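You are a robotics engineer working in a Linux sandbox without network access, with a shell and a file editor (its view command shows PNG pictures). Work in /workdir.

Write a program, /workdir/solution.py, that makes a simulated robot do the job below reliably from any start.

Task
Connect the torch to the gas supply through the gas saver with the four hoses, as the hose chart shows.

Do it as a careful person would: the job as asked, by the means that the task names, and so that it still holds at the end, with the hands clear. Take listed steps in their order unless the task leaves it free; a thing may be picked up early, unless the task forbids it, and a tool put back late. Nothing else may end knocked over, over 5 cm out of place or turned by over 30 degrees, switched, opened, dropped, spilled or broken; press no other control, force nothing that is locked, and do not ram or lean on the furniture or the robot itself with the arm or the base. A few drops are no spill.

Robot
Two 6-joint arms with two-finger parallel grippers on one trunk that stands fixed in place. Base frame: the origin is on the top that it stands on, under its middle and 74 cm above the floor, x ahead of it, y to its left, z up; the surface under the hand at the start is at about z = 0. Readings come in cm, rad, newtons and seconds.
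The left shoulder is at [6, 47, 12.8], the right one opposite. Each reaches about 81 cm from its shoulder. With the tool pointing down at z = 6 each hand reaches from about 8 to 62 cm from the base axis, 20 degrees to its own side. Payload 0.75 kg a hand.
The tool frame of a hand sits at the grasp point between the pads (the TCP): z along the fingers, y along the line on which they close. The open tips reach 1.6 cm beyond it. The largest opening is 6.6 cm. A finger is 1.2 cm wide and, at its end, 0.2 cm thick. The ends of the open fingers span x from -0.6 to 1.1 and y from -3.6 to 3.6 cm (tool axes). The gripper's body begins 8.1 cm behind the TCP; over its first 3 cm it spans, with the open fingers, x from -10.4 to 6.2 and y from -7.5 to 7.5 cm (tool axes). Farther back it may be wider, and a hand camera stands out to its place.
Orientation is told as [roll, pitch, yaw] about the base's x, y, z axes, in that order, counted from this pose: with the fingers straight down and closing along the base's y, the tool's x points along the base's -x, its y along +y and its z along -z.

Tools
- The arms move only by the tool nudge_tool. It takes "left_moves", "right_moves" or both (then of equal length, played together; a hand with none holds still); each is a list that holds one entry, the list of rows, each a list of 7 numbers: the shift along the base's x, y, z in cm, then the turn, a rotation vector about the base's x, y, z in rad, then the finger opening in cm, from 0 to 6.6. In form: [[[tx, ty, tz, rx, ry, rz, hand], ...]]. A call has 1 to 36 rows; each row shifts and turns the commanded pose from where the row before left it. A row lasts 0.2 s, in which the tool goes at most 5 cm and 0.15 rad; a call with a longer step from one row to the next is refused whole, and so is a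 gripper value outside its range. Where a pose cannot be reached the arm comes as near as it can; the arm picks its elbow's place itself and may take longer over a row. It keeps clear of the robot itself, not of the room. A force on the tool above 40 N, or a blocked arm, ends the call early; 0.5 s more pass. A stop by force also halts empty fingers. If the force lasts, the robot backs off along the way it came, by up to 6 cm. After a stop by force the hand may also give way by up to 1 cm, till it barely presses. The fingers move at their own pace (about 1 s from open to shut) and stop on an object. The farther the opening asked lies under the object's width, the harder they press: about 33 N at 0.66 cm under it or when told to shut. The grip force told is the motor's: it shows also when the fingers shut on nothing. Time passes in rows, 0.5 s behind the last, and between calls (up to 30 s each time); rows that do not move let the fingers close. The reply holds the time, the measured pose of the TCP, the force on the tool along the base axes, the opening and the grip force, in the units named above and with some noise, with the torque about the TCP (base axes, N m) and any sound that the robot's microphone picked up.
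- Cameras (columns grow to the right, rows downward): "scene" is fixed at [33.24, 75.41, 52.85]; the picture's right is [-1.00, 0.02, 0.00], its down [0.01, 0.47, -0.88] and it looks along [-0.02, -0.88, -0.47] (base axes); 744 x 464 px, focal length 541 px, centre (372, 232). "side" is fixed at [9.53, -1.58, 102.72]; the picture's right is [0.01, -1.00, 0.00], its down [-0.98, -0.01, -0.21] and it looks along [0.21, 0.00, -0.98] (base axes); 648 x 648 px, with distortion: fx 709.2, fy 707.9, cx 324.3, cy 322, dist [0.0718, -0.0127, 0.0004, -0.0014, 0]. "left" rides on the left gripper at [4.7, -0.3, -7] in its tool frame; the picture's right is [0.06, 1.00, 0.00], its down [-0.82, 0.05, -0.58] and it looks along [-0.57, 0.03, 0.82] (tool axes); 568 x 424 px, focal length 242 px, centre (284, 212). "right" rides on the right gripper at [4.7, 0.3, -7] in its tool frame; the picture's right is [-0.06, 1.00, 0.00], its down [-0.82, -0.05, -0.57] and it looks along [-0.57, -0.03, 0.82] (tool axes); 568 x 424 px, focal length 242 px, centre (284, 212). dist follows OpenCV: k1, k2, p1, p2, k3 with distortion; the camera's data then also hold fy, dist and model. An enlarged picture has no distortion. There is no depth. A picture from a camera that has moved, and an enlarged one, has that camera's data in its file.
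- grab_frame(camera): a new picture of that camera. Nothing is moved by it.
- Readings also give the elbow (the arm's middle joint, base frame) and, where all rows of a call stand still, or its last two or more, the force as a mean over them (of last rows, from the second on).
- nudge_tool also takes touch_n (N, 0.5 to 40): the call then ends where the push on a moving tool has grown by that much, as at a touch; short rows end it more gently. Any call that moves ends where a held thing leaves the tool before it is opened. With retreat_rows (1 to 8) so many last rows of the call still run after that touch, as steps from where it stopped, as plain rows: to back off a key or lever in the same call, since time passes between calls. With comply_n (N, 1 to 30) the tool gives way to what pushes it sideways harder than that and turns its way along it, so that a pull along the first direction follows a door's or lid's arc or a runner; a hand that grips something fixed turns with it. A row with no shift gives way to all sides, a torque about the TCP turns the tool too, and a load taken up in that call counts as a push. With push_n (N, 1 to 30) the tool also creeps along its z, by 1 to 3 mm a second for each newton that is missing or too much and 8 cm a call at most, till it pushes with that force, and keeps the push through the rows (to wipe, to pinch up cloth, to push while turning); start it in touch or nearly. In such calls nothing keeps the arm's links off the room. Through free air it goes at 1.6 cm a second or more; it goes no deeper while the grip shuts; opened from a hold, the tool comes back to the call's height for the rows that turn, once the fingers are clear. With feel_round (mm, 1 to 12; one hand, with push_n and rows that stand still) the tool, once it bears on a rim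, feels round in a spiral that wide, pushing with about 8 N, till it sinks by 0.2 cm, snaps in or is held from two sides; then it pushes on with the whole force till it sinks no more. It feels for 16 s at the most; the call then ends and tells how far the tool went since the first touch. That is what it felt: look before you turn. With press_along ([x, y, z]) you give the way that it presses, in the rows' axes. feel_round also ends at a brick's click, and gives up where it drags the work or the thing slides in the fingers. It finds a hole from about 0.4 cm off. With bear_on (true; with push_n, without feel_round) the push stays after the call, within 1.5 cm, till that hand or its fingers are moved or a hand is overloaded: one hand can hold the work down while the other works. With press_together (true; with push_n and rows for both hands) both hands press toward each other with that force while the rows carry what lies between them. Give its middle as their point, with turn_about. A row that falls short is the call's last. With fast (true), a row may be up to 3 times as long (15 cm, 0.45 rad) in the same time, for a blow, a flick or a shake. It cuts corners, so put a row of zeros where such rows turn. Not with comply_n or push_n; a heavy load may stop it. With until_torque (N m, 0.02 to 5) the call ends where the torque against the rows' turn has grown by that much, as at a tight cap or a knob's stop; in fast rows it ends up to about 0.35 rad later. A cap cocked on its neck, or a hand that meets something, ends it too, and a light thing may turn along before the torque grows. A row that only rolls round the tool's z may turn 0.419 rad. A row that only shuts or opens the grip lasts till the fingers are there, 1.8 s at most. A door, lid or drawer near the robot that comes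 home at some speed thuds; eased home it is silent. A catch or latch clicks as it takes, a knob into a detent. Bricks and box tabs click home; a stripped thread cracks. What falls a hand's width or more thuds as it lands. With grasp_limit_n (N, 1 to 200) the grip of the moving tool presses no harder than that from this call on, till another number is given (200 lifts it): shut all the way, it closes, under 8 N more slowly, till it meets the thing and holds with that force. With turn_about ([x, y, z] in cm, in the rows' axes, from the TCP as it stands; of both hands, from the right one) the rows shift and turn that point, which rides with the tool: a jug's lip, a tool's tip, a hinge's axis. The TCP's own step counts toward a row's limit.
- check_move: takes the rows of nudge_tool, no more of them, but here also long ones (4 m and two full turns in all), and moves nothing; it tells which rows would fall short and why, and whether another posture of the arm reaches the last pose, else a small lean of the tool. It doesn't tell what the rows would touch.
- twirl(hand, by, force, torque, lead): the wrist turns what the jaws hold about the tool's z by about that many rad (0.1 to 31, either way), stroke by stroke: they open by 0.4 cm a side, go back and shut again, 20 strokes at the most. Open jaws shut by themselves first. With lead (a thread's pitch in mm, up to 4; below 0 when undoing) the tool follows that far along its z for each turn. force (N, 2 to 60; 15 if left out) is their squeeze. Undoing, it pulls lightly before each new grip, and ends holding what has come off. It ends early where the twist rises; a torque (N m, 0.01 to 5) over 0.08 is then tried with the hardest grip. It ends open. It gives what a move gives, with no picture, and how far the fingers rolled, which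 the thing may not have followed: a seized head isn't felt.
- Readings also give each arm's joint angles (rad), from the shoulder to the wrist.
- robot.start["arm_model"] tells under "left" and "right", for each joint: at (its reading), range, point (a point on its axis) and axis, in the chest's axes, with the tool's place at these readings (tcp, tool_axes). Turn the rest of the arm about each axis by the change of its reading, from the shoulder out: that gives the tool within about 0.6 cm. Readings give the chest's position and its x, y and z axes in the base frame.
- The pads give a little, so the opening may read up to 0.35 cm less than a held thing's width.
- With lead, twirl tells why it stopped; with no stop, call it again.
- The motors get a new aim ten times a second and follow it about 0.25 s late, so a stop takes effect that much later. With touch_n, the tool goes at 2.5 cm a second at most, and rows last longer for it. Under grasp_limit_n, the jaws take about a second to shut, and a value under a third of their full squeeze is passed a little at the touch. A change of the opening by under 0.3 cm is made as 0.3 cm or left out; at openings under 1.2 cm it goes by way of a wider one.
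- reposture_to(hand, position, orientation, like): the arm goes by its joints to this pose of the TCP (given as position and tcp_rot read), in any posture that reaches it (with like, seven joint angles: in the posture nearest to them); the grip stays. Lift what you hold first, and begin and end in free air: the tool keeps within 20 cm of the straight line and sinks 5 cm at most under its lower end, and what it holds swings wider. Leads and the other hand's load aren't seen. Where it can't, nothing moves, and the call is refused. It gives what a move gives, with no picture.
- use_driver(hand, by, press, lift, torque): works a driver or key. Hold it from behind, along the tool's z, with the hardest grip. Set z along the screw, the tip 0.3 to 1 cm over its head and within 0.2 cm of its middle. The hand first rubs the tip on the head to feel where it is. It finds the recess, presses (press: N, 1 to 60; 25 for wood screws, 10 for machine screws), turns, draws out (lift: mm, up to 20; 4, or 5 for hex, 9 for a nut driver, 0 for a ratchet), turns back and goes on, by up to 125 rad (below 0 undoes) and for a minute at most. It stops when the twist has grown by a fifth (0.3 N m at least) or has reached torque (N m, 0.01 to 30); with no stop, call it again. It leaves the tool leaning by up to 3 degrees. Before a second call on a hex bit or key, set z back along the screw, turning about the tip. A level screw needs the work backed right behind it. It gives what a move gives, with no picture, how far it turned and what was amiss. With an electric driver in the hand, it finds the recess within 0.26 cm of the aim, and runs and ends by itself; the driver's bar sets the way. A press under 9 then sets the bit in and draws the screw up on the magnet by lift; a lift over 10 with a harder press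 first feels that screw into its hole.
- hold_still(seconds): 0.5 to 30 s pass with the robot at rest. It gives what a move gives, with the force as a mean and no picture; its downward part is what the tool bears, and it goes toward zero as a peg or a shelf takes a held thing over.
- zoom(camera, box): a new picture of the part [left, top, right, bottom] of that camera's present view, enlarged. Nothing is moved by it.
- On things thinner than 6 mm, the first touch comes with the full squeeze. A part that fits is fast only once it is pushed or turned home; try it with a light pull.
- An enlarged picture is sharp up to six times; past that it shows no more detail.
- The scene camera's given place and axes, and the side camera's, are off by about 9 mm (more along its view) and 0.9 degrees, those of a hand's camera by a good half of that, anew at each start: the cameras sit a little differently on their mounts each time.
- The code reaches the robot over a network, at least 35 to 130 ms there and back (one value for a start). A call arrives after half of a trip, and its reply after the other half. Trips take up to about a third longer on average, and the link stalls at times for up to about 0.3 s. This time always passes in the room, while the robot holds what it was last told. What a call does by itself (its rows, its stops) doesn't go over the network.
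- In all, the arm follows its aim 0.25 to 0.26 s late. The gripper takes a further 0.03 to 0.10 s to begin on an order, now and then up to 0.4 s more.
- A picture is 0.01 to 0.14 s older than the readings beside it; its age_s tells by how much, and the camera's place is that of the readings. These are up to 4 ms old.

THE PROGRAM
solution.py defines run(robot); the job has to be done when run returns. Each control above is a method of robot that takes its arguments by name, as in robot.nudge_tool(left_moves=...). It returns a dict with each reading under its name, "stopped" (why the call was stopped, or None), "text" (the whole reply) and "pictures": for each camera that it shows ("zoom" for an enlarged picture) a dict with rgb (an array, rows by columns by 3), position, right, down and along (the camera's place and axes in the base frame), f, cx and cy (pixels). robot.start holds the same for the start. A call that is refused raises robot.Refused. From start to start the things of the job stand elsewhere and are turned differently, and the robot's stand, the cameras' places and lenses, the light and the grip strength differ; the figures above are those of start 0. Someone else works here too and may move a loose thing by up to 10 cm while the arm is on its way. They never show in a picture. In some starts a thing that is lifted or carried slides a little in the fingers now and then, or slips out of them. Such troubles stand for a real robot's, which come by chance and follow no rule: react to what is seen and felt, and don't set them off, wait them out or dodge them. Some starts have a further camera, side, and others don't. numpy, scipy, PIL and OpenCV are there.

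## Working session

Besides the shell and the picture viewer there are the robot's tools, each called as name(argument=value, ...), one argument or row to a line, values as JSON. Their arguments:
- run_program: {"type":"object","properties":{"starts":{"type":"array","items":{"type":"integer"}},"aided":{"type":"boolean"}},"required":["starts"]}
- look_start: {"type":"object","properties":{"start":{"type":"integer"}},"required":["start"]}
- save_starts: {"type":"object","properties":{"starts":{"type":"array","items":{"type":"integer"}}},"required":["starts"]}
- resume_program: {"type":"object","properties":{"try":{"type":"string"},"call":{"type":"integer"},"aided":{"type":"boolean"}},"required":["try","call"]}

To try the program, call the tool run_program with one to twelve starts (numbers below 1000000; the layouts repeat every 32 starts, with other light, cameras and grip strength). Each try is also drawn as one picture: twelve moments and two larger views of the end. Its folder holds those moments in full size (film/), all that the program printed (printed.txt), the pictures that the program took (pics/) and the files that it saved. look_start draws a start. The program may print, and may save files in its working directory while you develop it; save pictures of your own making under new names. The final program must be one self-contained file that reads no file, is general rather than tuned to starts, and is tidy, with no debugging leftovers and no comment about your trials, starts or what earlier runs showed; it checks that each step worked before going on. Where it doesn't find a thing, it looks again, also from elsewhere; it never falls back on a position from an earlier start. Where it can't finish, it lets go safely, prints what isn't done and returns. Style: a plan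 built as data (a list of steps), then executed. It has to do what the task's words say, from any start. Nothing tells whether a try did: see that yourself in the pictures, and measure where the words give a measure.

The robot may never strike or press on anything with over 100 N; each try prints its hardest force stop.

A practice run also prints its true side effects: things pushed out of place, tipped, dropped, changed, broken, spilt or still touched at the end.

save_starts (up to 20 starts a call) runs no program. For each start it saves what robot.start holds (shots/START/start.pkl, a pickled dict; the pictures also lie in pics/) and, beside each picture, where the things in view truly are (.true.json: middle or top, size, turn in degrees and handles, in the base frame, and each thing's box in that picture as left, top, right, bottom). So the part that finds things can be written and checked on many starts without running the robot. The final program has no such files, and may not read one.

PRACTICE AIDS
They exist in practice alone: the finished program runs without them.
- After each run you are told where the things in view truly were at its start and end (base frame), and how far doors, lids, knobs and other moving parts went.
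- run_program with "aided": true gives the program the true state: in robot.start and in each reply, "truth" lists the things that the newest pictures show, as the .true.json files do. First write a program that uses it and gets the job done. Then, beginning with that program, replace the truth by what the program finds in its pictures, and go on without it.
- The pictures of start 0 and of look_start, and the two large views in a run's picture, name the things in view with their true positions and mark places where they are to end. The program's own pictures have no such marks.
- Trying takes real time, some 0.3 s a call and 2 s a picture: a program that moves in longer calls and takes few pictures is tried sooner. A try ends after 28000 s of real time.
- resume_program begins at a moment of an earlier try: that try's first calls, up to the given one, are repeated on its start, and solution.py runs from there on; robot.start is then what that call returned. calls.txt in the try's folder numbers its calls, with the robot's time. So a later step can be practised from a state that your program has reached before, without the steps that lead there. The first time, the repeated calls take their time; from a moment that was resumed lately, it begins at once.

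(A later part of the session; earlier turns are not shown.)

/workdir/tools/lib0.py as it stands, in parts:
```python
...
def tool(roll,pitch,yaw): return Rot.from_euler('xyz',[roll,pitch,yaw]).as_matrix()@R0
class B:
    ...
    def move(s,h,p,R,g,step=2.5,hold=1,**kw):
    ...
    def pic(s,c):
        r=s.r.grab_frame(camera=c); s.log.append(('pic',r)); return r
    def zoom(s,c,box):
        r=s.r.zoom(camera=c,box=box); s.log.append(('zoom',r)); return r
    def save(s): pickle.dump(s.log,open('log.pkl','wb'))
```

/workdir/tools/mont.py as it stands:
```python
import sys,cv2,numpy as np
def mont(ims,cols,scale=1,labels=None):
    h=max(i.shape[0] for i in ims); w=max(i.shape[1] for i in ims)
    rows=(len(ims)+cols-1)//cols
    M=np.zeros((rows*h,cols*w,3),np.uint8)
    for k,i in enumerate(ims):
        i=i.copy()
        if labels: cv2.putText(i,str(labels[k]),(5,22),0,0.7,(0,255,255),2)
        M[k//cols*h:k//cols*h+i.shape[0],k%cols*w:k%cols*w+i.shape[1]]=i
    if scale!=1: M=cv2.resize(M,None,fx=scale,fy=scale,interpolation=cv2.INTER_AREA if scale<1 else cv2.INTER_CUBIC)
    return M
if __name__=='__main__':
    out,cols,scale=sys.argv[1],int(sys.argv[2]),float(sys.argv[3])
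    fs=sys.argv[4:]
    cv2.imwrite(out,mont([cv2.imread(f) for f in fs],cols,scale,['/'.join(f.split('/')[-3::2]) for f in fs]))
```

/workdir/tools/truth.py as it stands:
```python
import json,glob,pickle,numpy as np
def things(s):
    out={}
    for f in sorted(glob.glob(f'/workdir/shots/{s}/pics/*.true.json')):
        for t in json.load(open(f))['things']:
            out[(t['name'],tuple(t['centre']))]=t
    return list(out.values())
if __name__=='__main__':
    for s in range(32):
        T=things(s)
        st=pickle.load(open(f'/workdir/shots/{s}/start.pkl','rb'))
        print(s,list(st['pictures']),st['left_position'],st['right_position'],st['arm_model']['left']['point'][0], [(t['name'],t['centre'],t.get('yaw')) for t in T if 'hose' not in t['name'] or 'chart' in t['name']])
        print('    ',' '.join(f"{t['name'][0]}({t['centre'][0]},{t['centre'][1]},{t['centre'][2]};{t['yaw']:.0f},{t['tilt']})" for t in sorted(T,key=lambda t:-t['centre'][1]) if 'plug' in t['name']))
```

```bash
cd /workdir/runs/003_start0/pics; python3 ../../../tools/mont.py /workdir/v/a.jpg 3 0.9 024_zoom.png 025_zoom.png 026_zoom.png; cat 024_zoom.json; python3 - <<'E'
import pickle
L=pickle.load(open('../log.pkl','rb'))
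for t,r in L[:8]:
    print(t,[ (x['name'],x['centre']) for x in r['truth']] if isinstance(r['truth'],list) else r['truth'])
print(L[2][1]['truth'][0], L[2][1]['taken'])
E
```

```text
{"position": [9.53, -1.58, 102.72], "right": [0.0092, -1.0, 0.0], "down": [-0.9787, -0.009, -0.2053], "along": [0.2052, 0.0019, -0.9787], "f": 2003.4, "cx": 349.8, "cy": 653.8, "age_s": 0.022}move [('blue hose', [17.5, 11.0, 0.5]), ('blue hose plug', [26.2, 27.0, 0.9]), ('blue hose plug', [33.0, 1.4, 0.9]), ('red hose', [31.1, 18.5, 0.5]), ('red hose plug', [39.6, 26.6, 0.9]), ('red hose plug', [41.0, 12.2, 0.9]), ('blue hose', [23.9, -25.8, 0.7]), ('blue hose plug', [30.7, -8.9, 0.9]), ('blue hose plug', [40.0, -32.1, 0.9]), ('red hose', [18.7, -11.9, 0.5]), ('red hose plug', [27.6, -3.3, 0.9]), ('red hose plug', [28.1, -17.6, 0.9]), ('scrap tray', [28.0, 49.0, 1.5]), ('hose chart', [61.2, -5.8, 14.8])]
move [('blue hose', [17.5, 11.0, 0.5]), ('blue hose plug', [26.2, 27.0, 0.9]), ('blue hose plug', [33.0, 1.4, 0.9]), ('red hose', [31.1, 18.5, 0.5]), ('red hose plug', [39.6, 26.6, 0.9]), ('red hose plug', [41.0, 12.2, 0.9]), ('blue hose', [23.9, -25.8, 0.7]), ('blue hose plug', [30.7, -8.9, 0.9]), ('blue hose plug', [40.0, -32.1, 0.9]), ('red hose', [18.7, -11.9, 0.5]), ('red hose plug', [27.6, -3.3, 0.9]), ('red hose plug', [28.1, -17.6, 0.9]), ('scrap tray', [28.0, 49.0, 1.5]), ('hose chart', [61.2, -5.8, 14.8])]
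pic [('blue hose', [17.5, 11.0, 0.5]), ('blue hose plug', [26.2, 27.0, 0.9]), ('blue hose plug', [33.0, 1.4, 0.9]), ('red hose', [31.1, 18.5, 0.5]), ('red hose plug', [39.6, 26.6, 0.9]), ('red hose plug', [41.0, 12.2, 0.9]), ('blue hose', [23.9, -25.8, 0.7]), ('blue hose plug', [30.7, -8.9, 0.9]), ('blue hose plug', [40.0, -32.1, 0.9]), ('red hose', [18.7, -11.9, 0.5]), ('red hose plug', [27.6, -3.3, 0.9]), ('red hose plug', [28.1, -17.6, 0.9]), ('scrap tray', [28.0, 49.0, 1.5]), ('hose chart', [61.2, -5.8, 14.8])]
move [('blue hose', [17.5, 11.0, 0.5]), ('blue hose plug', [26.2, 27.0, 0.9]), ('blue hose plug', [33.0, 1.4, 0.9]), ('red hose', [31.1, 18.5, 0.5]), ('red hose plug', [39.6, 26.6, 0.9]), ('red hose plug', [41.0, 12.2, 0.9]), ('blue hose', [23.9, -25.8, 0.7]), ('blue hose plug', [30.7, -8.9, 0.9]), ('blue hose plug', [40.0, -32.1, 0.9]), ('red hose', [18.7, -11.9, 0.5]), ('red hose plug', [27.6, -3.3, 0.9]), ('red hose plug', [28.1, -17.6, 0.9]), ('scrap tray', [28.0, 49.0, 1.5]), ('hose chart', [61.2, -5.8, 14.8])]
move [('blue hose', [17.5, 11.0, 0.5]), ('blue hose plug', [26.2, 27.0, 0.9]), ('blue hose plug', [33.0, 1.4, 0.9]), ('red hose', [31.1, 18.5, 0.5]), ('red hose plug', [39.6, 26.6, 0.9]), ('red hose plug', [41.0, 12.2, 0.9]), ('blue hose', [23.9, -25.8, 0.7]), ('blue hose plug', [30.7, -8.9, 0.9]), ('blue hose plug', [40.0, -32.1, 0.9]), ('red hose', [18.7, -11.9, 0.5]), ('red hose plug', [27.6, -3.3, 0.9]), ('red hose plug', [28.1, -17.6, 0.9]), ('scrap tray', [28.0, 49.0, 1.5]), ('hose chart', [61.2, -5.8, 14.8])]
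pic [('blue hose', [17.5, 11.0, 0.5]), ('blue hose plug', [26.2, 27.0, 0.9]), ('blue hose plug', [33.0, 1.4, 0.9]), ('red hose', [31.1, 18.5, 0.5]), ('red hose plug', [39.6, 26.6, 0.9]), ('red hose plug', [41.0, 12.2, 0.9]), ('blue hose', [23.9, -25.8, 0.7]), ('blue hose plug', [30.7, -8.9, 0.9]), ('blue hose plug', [40.0, -32.1, 0.9]), ('red hose', [18.7, -11.9, 0.5]), ('red hose plug', [27.6, -3.3, 0.9]), ('red hose plug', [28.1, -17.6, 0.9]), ('scrap tray', [28.0, 49.0, 1.5]), ('hose chart', [61.2, -5.8, 14.8])]
pic [('blue hose', [17.5, 11.0, 0.5]), ('blue hose plug', [26.2, 27.0, 0.9]), ('blue hose plug', [33.0, 1.4, 0.9]), ('red hose', [31.1, 18.5, 0.5]), ('red hose plug', [39.6, 26.6, 0.9]), ('red hose plug', [41.0, 12.2, 0.9]), ('blue hose', [23.9, -25.8, 0.7]), ('blue hose plug', [30.7, -8.9, 0.9]), ('blue hose plug', [40.0, -32.1, 0.9]), ('red hose', [18.7, -11.9, 0.5]), ('red hose plug', [27.6, -3.3, 0.9]), ('red hose plug', [28.1, -17.6, 0.9]), ('scrap tray', [28.0, 49.0, 1.5]), ('hose chart', [61.2, -5.8, 14.8])]
zoom [('blue hose', [17.5, 11.0, 0.5]), ('blue hose plug', [26.2, 27.0, 0.9]), ('blue hose plug', [33.0, 1.4, 0.9]), ('red hose', [31.1, 18.5, 0.5]), ('red hose plug', [39.6, 26.6, 0.9]), ('red hose plug', [41.0, 12.2, 0.9]), ('blue hose', [23.9, -25.8, 0.7]), ('blue hose plug', [30.7, -8.9, 0.9]), ('blue hose plug', [40.0, -32.1, 0.9]), ('red hose', [18.7, -11.9, 0.5]), ('red hose plug', [27.6, -3.3, 0.9]), ('red hose plug', [28.1, -17.6, 0.9]), ('scrap tray', [28.0, 49.0, 1.5]), ('hose chart', [61.2, -5.8, 14.8])]
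{'name': 'blue hose', 'centre': [17.5, 11.0, 0.5], 'corners': [[13.2, 19.6, 0.4], [17.2, 1.9, 0.4], [30.1, 0.7, 0.9], [23.3, 26.3, 0.9]], 'top_z': 0.9} 
```

View /workdir/v/a.jpg

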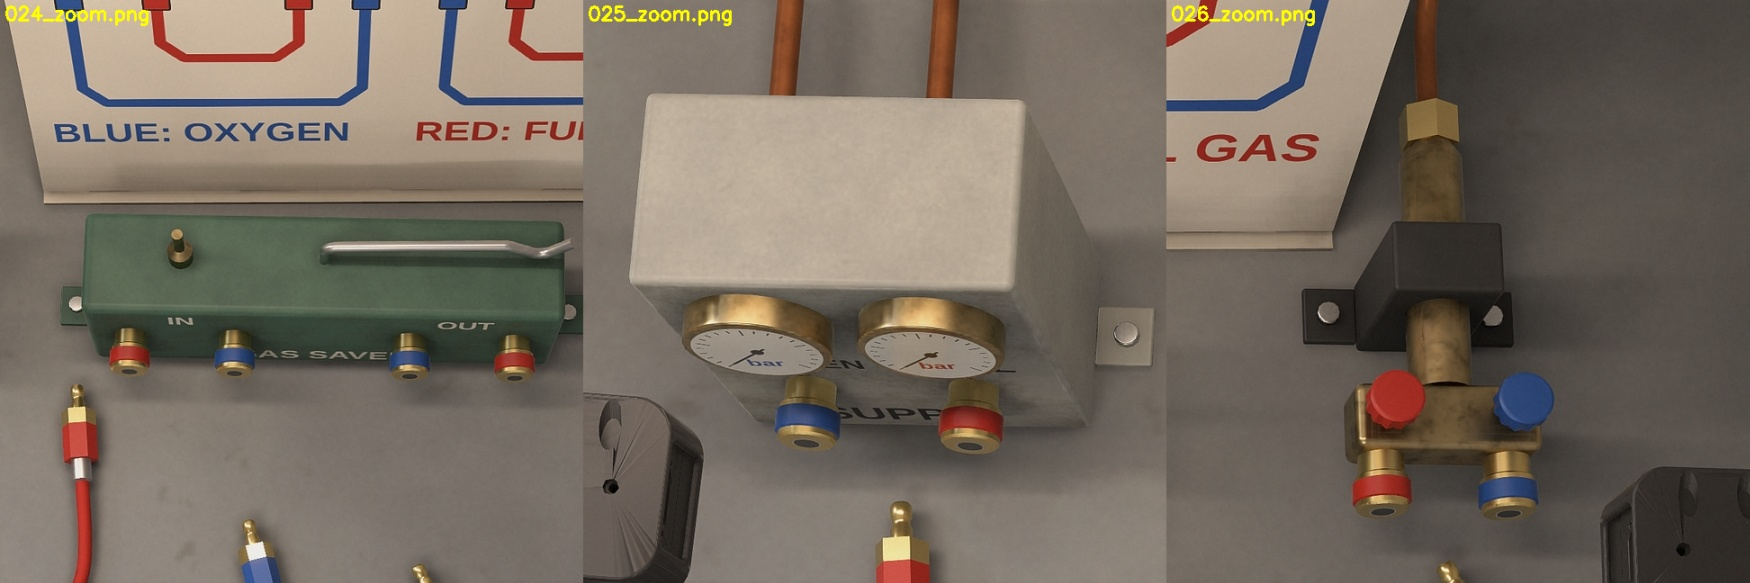

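```bash
cd /workdir; cat tools/lib0.py > solution.py; cat >> solution.py <<'E'
def plugs(r): return [(t['name'][0],t['centre'],t['yaw'],t['tilt']) for t in r['truth'] if 'plug' in t['name']]
def run(robot):
    b=B(robot)
    b.move('right',[30,-30,25],tool(0,-0.5,0),6.6)
    yaw=np.radians(5); R=tool(0,-0.5,yaw); d=np.array([np.cos(yaw),np.sin(yaw),0])
    c=np.array([39.6,26.6,0.9])-0.9*d
    b.move('left',c+[0,0,12],R,4)
    b.move('left',c+[0,0,4],R,4)
    b.pic('left')
    b.move('left',c+[0,0,2],R,4)
    b.pic('left')
    for k in range(6):
        b.move('left',c+[0,0,1.6-0.4*k],R,4,step=0.2,hold=3)
        if k in (1,3): b.pic('left')
    b.move('left',c+[0,0,0.5],R,4,step=0.2,hold=3)
    r=b.pic('left'); print(plugs(r)[2])
    b.zoom('scene',[230,340,380,440])
    b.move('left',c+[0,0,0.5],R,0,hold=7)
    r=b.pic('left'); print(plugs(r)[2],b.last['left_grasp_force'])
    b.zoom('scene',[230,340,380,440])
    b.move('left',c+[0,0,5],R,0)
    r=b.pic('left'); print(plugs(r)[2])
    b.move('left',[40,19.5,5.5],tool(0,-0.5,0),0)
    r=b.pic('left'); print(plugs(r)[2])
    b.zoom('left',[204,120,364,240])
    b.zoom('scene',[200,300,380,440])
    b.save()
E
```

```text
(no output)
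```

run_program(
  starts=[0],
  aided=true,
)

```text
start 0: the program ran to its end; ended at 28 s after 26 calls; force stops 0; side effects: red hose a is still touched; picture: runs/004_start0/film.png
truly, at the start (base frame, cm): blue hose middle [17.5, 11.0, 0.5]; blue hose plug middle [26.2, 27.0, 0.9], turned -75.0 degrees; blue hose plug middle [33.0, 1.4, 0.9], turned -75.0 degrees; red hose middle [31.1, 18.5, 0.5]; red hose plug middle [39.6, 26.6, 0.9], turned -85.0 degrees; red hose plug middle [41.0, 12.2, 0.9], turned -85.0 degrees; blue hose middle [23.9, -25.8, 0.7]; blue hose plug middle [30.7, -8.9, 0.9], turned -63.0 degrees; blue hose plug middle [40.0, -32.1, 0.9], turned -64.0 degrees; red hose middle [18.7, -11.9, 0.5]; red hose plug middle [27.6, -3.3, 0.9], turned -79.0 degrees; red hose plug middle [28.1, -17.6, 0.9], turned -78.0 degrees; hose chart middle [61.2, -5.8, 14.8], turned -89.0 degrees
truly, at the end (base frame, cm): blue hose middle [17.5, 11.0, 0.5]; blue hose plug middle [26.2, 27.0, 0.9], turned -75.0 degrees; blue hose plug middle [33.0, 1.4, 0.9], turned -75.0 degrees; red hose middle [31.6, 14.2, 2.2]; red hose plug middle [40.6, 19.2, 4.8], turned -94.0 degrees; red hose plug middle [41.0, 12.1, 0.9], turned -64.0 degrees; blue hose middle [23.9, -25.8, 0.7]; blue hose plug middle [30.7, -8.9, 0.9], turned -63.0 degrees; blue hose plug middle [40.0, -32.1, 0.9], turned -64.0 degrees; red hose middle [18.7, -11.9, 0.5]; red hose plug middle [27.6, -3.3, 0.9], turned -79.0 degrees; red hose plug middle [28.1, -17.6, 0.9], turned -78.0 degrees; scrap tray middle [28.0, 49.0, 1.5], turned -90.0 degrees; hose chart middle [61.2, -5.8, 14.8], turned -89.0 degrees
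right cmd [ 30 -30  25] err [-0.09  0.03  0.02] [0.3 0.5 0.4] F [0.9, 2.5, 1.6] open 6.61 None [] t 2.4 1.4
left cmd [38.7  26.52 12.9 ] err [-0.19 -0.01  0.1 ] [ 0.1  0.4 -0.7] F [2.2, -2.1, 1.4] open 3.99 None [] t 5.4 1.5
left cmd [38.7  26.52  4.9 ] err [-0.17  0.14  0.43] [-0.4 -0.4 -0.7] F [0.6, -1.7, 2.1] open 3.99 None [] t 7.1 1.1
left cmd [38.7  26.52  2.9 ] err [-0.13  0.16  0.5 ] [-0.4 -0.4 -0.7] F [0.6, -0.7, 1.4] open 3.99 None [] t 8.3 0.6
left cmd [38.7  26.52  2.5 ] err [-0.11  0.16  0.6 ] [-0.4 -0.4 -0.6] F [-0.4, -0.9, 1.2] open 3.99 None [] t 10.2 0.8
left cmd [38.7  26.52  2.1 ] err [-0.12  0.14  0.63] [-0.3 -0.4 -0.7] F [-0.5, -0.3, 1.1] open 3.99 None [] t 11.8 1.2
left cmd [38.7  26.52  1.7 ] err [-0.07  0.13  0.67] [-0.4 -0.4 -0.6] F [0.2, -0.4, 1.2] open 3.99 None [] t 13.6 0.7
left cmd [38.7  26.52  1.3 ] err [-0.05  0.1   0.6 ] [-0.4 -0.4 -0.7] F [-0.3, -0.6, 1.4] open 3.99 None [] t 15.5 0.8
left cmd [38.7  26.52  0.9 ] err [-0.03  0.08  0.81] [-0.4 -0.6 -0.6] F [-4.6, 0.4, 10.8] open 4.03 None [] t 17.3 1.5
left cmd [38.7  26.52  0.5 ] err [-0.04  0.06  1.2 ] [-0.4 -1.  -0.7] F [-12.9, 4.4, 21.3] open 4.07 None [] t 18.9 1.4
left cmd [38.7  26.52  1.4 ] err [-0.08  0.11  0.3 ] [-0.3 -0.4 -0.9] F [2.6, -1.4, 1.7] open 3.99 None [] t 21.2 1.5
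('r', [39.6, 26.6, 0.9], -85.0, 90)
left cmd [38.7  26.52  1.4 ] err [-0.13  0.16  0.31] [-0.3 -0.3 -0.6] F [2.4, -0.8, 0.7] open 1.86 None [] t 24.1 1.9
('r', [39.6, 25.8, 0.9], -90.0, 90) 33.6
left cmd [38.7  26.52  5.9 ] err [-0.51  0.4  -0.46] [ 0.5  0.9 -0.5] F [-0.1, -0.3, -3.2] open 1.86 None [] t 25.6 1.6
('r', [39.3, 26.2, 4.7], -89.0, 89)
left cmd [40.  19.5  5.5] err [-0.47  0.61  0.13] [ 0.1  0.2 -0.3] F [-3.0, 2.6, 0.1] open 1.86 None [] t 27.2 1.5
('r', [40.6, 19.2, 4.8], -94.0, 90)
```

```bash
cd /workdir/runs/004_start0/pics; ls *.png | tr '\n' ' '; python3 - <<'E'
import cv2,glob,sys
sys.path.insert(0,'/workdir/tools')
from mont import mont
fs=[f for f in sorted(glob.glob('*.png')) if not f.startswith('000')]
fs=fs[1:2]+fs[4:]
ims=[cv2.resize(cv2.imread(f),(568,424)) for f in fs]
cv2.imwrite('/workdir/v/a.jpg',mont(ims,3,1,fs))
E
```

```text
000_left.png 000_right.png 000_scene.png 000_side.png 005_left.png 007_left.png 011_left.png 014_left.png 019_left.png 020_zoom.png 023_left.png 024_zoom.png 026_left.png 028_left.png 029_zoom.png 030_zoom.png 
```

View /workdir/v/a.jpg

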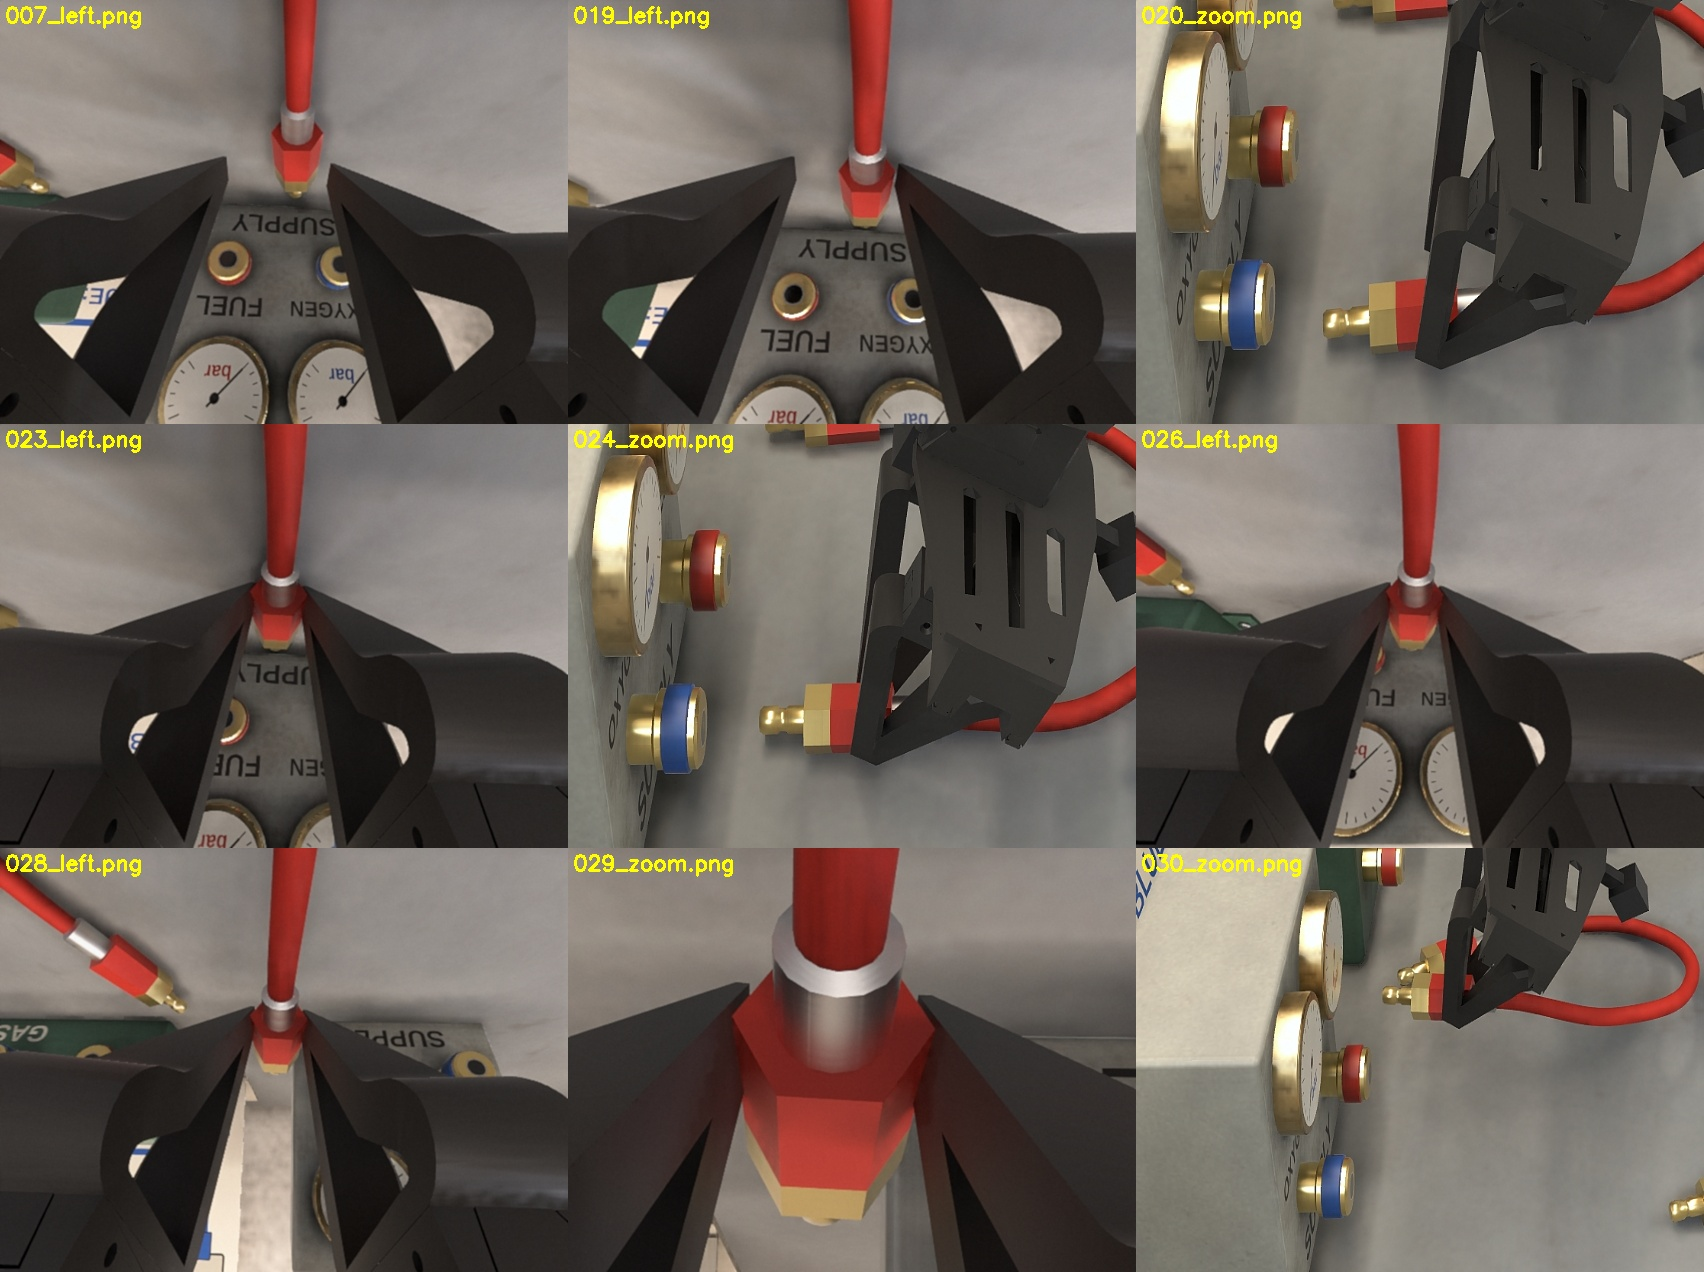

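```bash
cd /workdir; python3 - <<'E'
import sys; sys.path.insert(0,'tools')
from truth import things
print({tuple(t['size']) for s in range(32) for t in things(s) if 'plug' in t['name']})
import pickle
for s in range(0,32,3):
    st=pickle.load(open(f'shots/{s}/start.pkl','rb'))
    print(s,[(c,p['rgb'].shape[:2],p['f'],p.get('model')) for c,p in st['pictures'].items()])
E
cat tools/lib0.py > solution.py; cat >> solution.py <<'E'
def proj(p,X):
    d=np.array(X)-p['position']; z=d@p['along']
    return np.array([p['cx']+p['f']*(d@p['right'])/z,p['cy']+p['f']*(d@p['down'])/z])
def zoomat(b,c,X,w):
    p=b.pic(c)['pictures'][c]; u,v=proj(p,X); H,W=p['rgb'].shape[:2]; h=w*H/W
    return b.zoom(c,[float(u-w/2),float(v-h/2),float(u+w/2),float(v+h/2)])
def run(robot):
    b=B(robot)
    b.move('right',[25,-30,25],tool(0,0,0),6.6)
    R=tool(0,0.6,0)
    b.move('left',[33,8,12],R,6.6)
    b.move('left',[31.5,1.4,6],R,6.6)
    zoomat(b,'left',[33,0.7,0.9],190)
    R=tool(0,0.45,0)
    b.move('left',[36,8,18],R,6.6)
    b.move('left',[42,8.3,12],R,6.6)
    zoomat(b,'left',[47,7.8,4.5],140)
    b.move('left',[42,8.3,12],tool(0,0,0),6.6)
    zoomat(b,'left',[47,7.8,4.5],110)
    b.move('left',[42,8.3,5.5],tool(0,-0.3,0),6.6)
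    zoomat(b,'left',[46,7.8,4.5],110)
    b.move('left',[42,8.3,3.5],tool(0,-0.6,0),6.6)
    zoomat(b,'left',[46,7.8,4.5],110)
    b.move('left',[28,25,25],tool(0,0,0),6.6)
    zoomat(b,'side',[45,8,3],108)
    b.save()
E
```

```text
{(2.0, 1.7, 5.6)}
0 [('scene', (464, 744), 540.8, None), ('right', (424, 568), 242.1, None), ('left', (424, 568), 242.1, None), ('side', (648, 648), 709.2, 'radial')]
3 [('scene', (464, 744), 541.3, None), ('right', (424, 568), 242.1, None), ('left', (424, 568), 242.1, None), ('side', (648, 648), 857.3, 'radial')]
6 [('scene', (464, 744), 518.9, None), ('right', (424, 568), 242.1, None), ('left', (424, 568), 242.1, None), ('side', (648, 648), 626.9, 'radial')]
9 [('scene', (464, 744), 637.4, None), ('right', (424, 568), 242.1, None), ('left', (424, 568), 242.1, None), ('side', (648, 648), 857.3, 'radial')]
12 [('scene', (464, 744), 530.2, None), ('right', (424, 568), 242.1, None), ('left', (424, 568), 242.1, None), ('side', (648, 648), 857.3, 'radial')]
15 [('scene', (464, 744), 544.8, None), ('right', (424, 568), 242.1, None), ('left', (424, 568), 242.1, None), ('side', (648, 648), 851.6, 'radial')]
18 [('scene', (464, 744), 518.1, None), ('right', (424, 568), 242.1, None), ('left', (424, 568), 242.1, None), ('side', (648, 648), 647.5, 'radial')]
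21 [('scene', (464, 744), 537.1, None), ('right', (424, 568), 242.1, None), ('left', (424, 568), 242.1, None), ('side', (648, 648), 673.6, 'radial')]
24 [('scene', (464, 744), 551.3, None), ('right', (424, 568), 242.1, None), ('left', (424, 568), 242.1, None), ('side', (648, 648), 590.0, 'radial')]
27 [('scene', (464, 744), 318.4, None), ('right', (424, 568), 242.1, None), ('left', (424, 568), 242.1, None), ('side', (648, 648), 596.0, 'radial')]
30 [('scene', (464, 744), 637.4, None), ('right', (424, 568), 242.1, None), ('left', (424, 568), 242.1, None), ('side', (648, 648), 679.4, 'radial')]
```

run_program(
  starts=[0],
)

```text
start 0: the program ran to its end; ended at 20 s after 21 calls; force stops 0; side effects: none; picture: runs/005_start0/film.png
truly, at the start (base frame, cm): blue hose middle [17.5, 11.0, 0.5]; blue hose plug middle [26.2, 27.0, 0.9], turned -75.0 degrees; blue hose plug middle [33.0, 1.4, 0.9], turned -75.0 degrees; red hose middle [31.1, 18.5, 0.5]; red hose plug middle [39.6, 26.6, 0.9], turned -85.0 degrees; red hose plug middle [41.0, 12.2, 0.9], turned -85.0 degrees; blue hose middle [23.9, -25.8, 0.7]; blue hose plug middle [30.7, -8.9, 0.9], turned -63.0 degrees; blue hose plug middle [40.0, -32.1, 0.9], turned -64.0 degrees; red hose middle [18.7, -11.9, 0.5]; red hose plug middle [27.6, -3.3, 0.9], turned -79.0 degrees; red hose plug middle [28.1, -17.6, 0.9], turned -78.0 degrees; hose chart middle [61.2, -5.8, 14.8], turned -89.0 degrees
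truly, at the end (base frame, cm): blue hose middle [17.5, 11.0, 0.5]; blue hose plug middle [26.2, 27.0, 0.9], turned -75.0 degrees; blue hose plug middle [33.0, 1.4, 0.9], turned -75.0 degrees; red hose middle [31.1, 18.5, 0.5]; red hose plug middle [39.6, 26.6, 0.9], turned -85.0 degrees; red hose plug middle [41.0, 12.2, 0.9], turned -85.0 degrees; blue hose middle [23.9, -25.8, 0.7]; blue hose plug middle [30.7, -8.9, 0.9], turned -63.0 degrees; blue hose plug middle [40.0, -32.1, 0.9], turned -64.0 degrees; red hose middle [18.7, -11.9, 0.5]; red hose plug middle [27.6, -3.3, 0.9], turned -79.0 degrees; red hose plug middle [28.1, -17.6, 0.9], turned -78.0 degrees; scrap tray middle [28.0, 49.0, 1.5], turned -90.0 degrees
right cmd [ 25 -30  25] err [ 0.07 -0.06  0.07] [-0.2  0.4 -0.1] F [1.4, 2.3, 1.8] open 6.61 None [] t 2.4 1.1
left cmd [33  8 12] err [-0.28  0.37  0.06] [ 0.  -0.2  0.9] F [-4.7, 4.8, -0.2] open 6.61 None [] t 4.9 1.1
left cmd [31.5  1.4  6. ] err [-0.2   0.54 -0.31] [0.2 0.  0.6] F [-5.6, 6.7, -0.5] open 6.61 None [] t 6.5 0.7
left cmd [36  8 18] err [-0.04 -0.14 -1.44] [1.  1.3 0.6] F [0.0, -1.3, -2.3] open 6.61 None [] t 8.9 0.9
left cmd [42.   8.3 12. ] err [-2.12 -0.03  1.91] [-0.2  0.1  0.5] F [-2.3, 2.8, -0.3] open 6.61 None [] t 10.1 0.6
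left cmd [42.   8.3 12. ] err [-2.09  0.14  0.79] [ 0.7  1.1 -0.3] F [6.3, -6.2, 1.3] open 6.61 None [] t 12.2 0.8
left cmd [42.   8.3  5.5] err [-2.26  0.15  0.86] [ 0.7  0.8 -0.5] F [4.0, -5.6, -0.9] open 6.61 None [] t 13.9 0.7
left cmd [42.   8.3  3.5] err [-2.15  0.32  0.83] [ 0.8  0.7 -0.5] F [3.3, -4.6, -1.7] open 6.61 None [] t 15.8 0.9
left cmd [28 25 25] err [-2.22 -0.06  1.54] [ 0.3  0.3 -0.1] F [0.2, 0.3, -2.6] open 6.61 None [] t 19.5 3.0
```

```bash
cd /workdir/runs/005_start0/pics; python3 - <<'E'
import cv2,glob,sys
sys.path.insert(0,'/workdir/tools')
from mont import mont
fs=[f for f in sorted(glob.glob('*zoom.png'))]
ims=[cv2.imread(f)[:500,:568] for f in fs]
cv2.imwrite('/workdir/v/a.jpg',mont(ims,3,1,fs))
E
cat *zoom.json | sed 's/}/\n/g' | cut -c1-200
```

```text
{"position": [31.33, 1.61, 14.2], "right": [-0.0607, 0.9975, 0.035], "down": [0.998, 0.0602, 0.016], "along": [0.014, 0.0359, -0.9992], "f": 723.8, "cx": 364.4, "cy": 135.8, "age_s": 0.045
{"position": [38.63, 8.0, 22.34], "right": [-0.0628, 0.9978, 0.0214], "down": [0.9849, 0.0585, 0.1625], "along": [0.1608, 0.0313, -0.9865], "f": 982.2, "cx": 341.6, "cy": -64.9, "age_s": 0.047
{"position": [35.3, 8.11, 19.85], "right": [-0.0617, 0.9981, 0.0122], "down": [0.8247, 0.044, 0.5639], "along": [0.5623, 0.0448, -0.8258], "f": 1250.1, "cx": 363.0, "cy": 147.2, "age_s": 0.028
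{"position": [33.21, 8.16, 11.78], "right": [-0.05, 0.9988, -0.007], "down": [0.6196, 0.0366, 0.7841], "along": [0.7833, 0.0349, -0.6207], "f": 1250.1, "cx": 365.6, "cy": 22.2, "age_s": 0.051
{"position": [32.01, 8.36, 7.61], "right": [-0.043, 0.9988, -0.022], "down": [0.3555, 0.0359, 0.9339], "along": [0.9337, 0.0323, -0.3566], "f": 1250.1, "cx": 380.6, "cy": 30.5, "age_s": 0.021
{"position": [9.53, -1.58, 102.72], "right": [0.0092, -1.0, 0.0], "down": [-0.9787, -0.009, -0.2053], "along": [0.2052, 0.0019, -0.9787], "f": 4260.4, "cx": 698.8, "cy": 905.6, "age_s": 0.052
```

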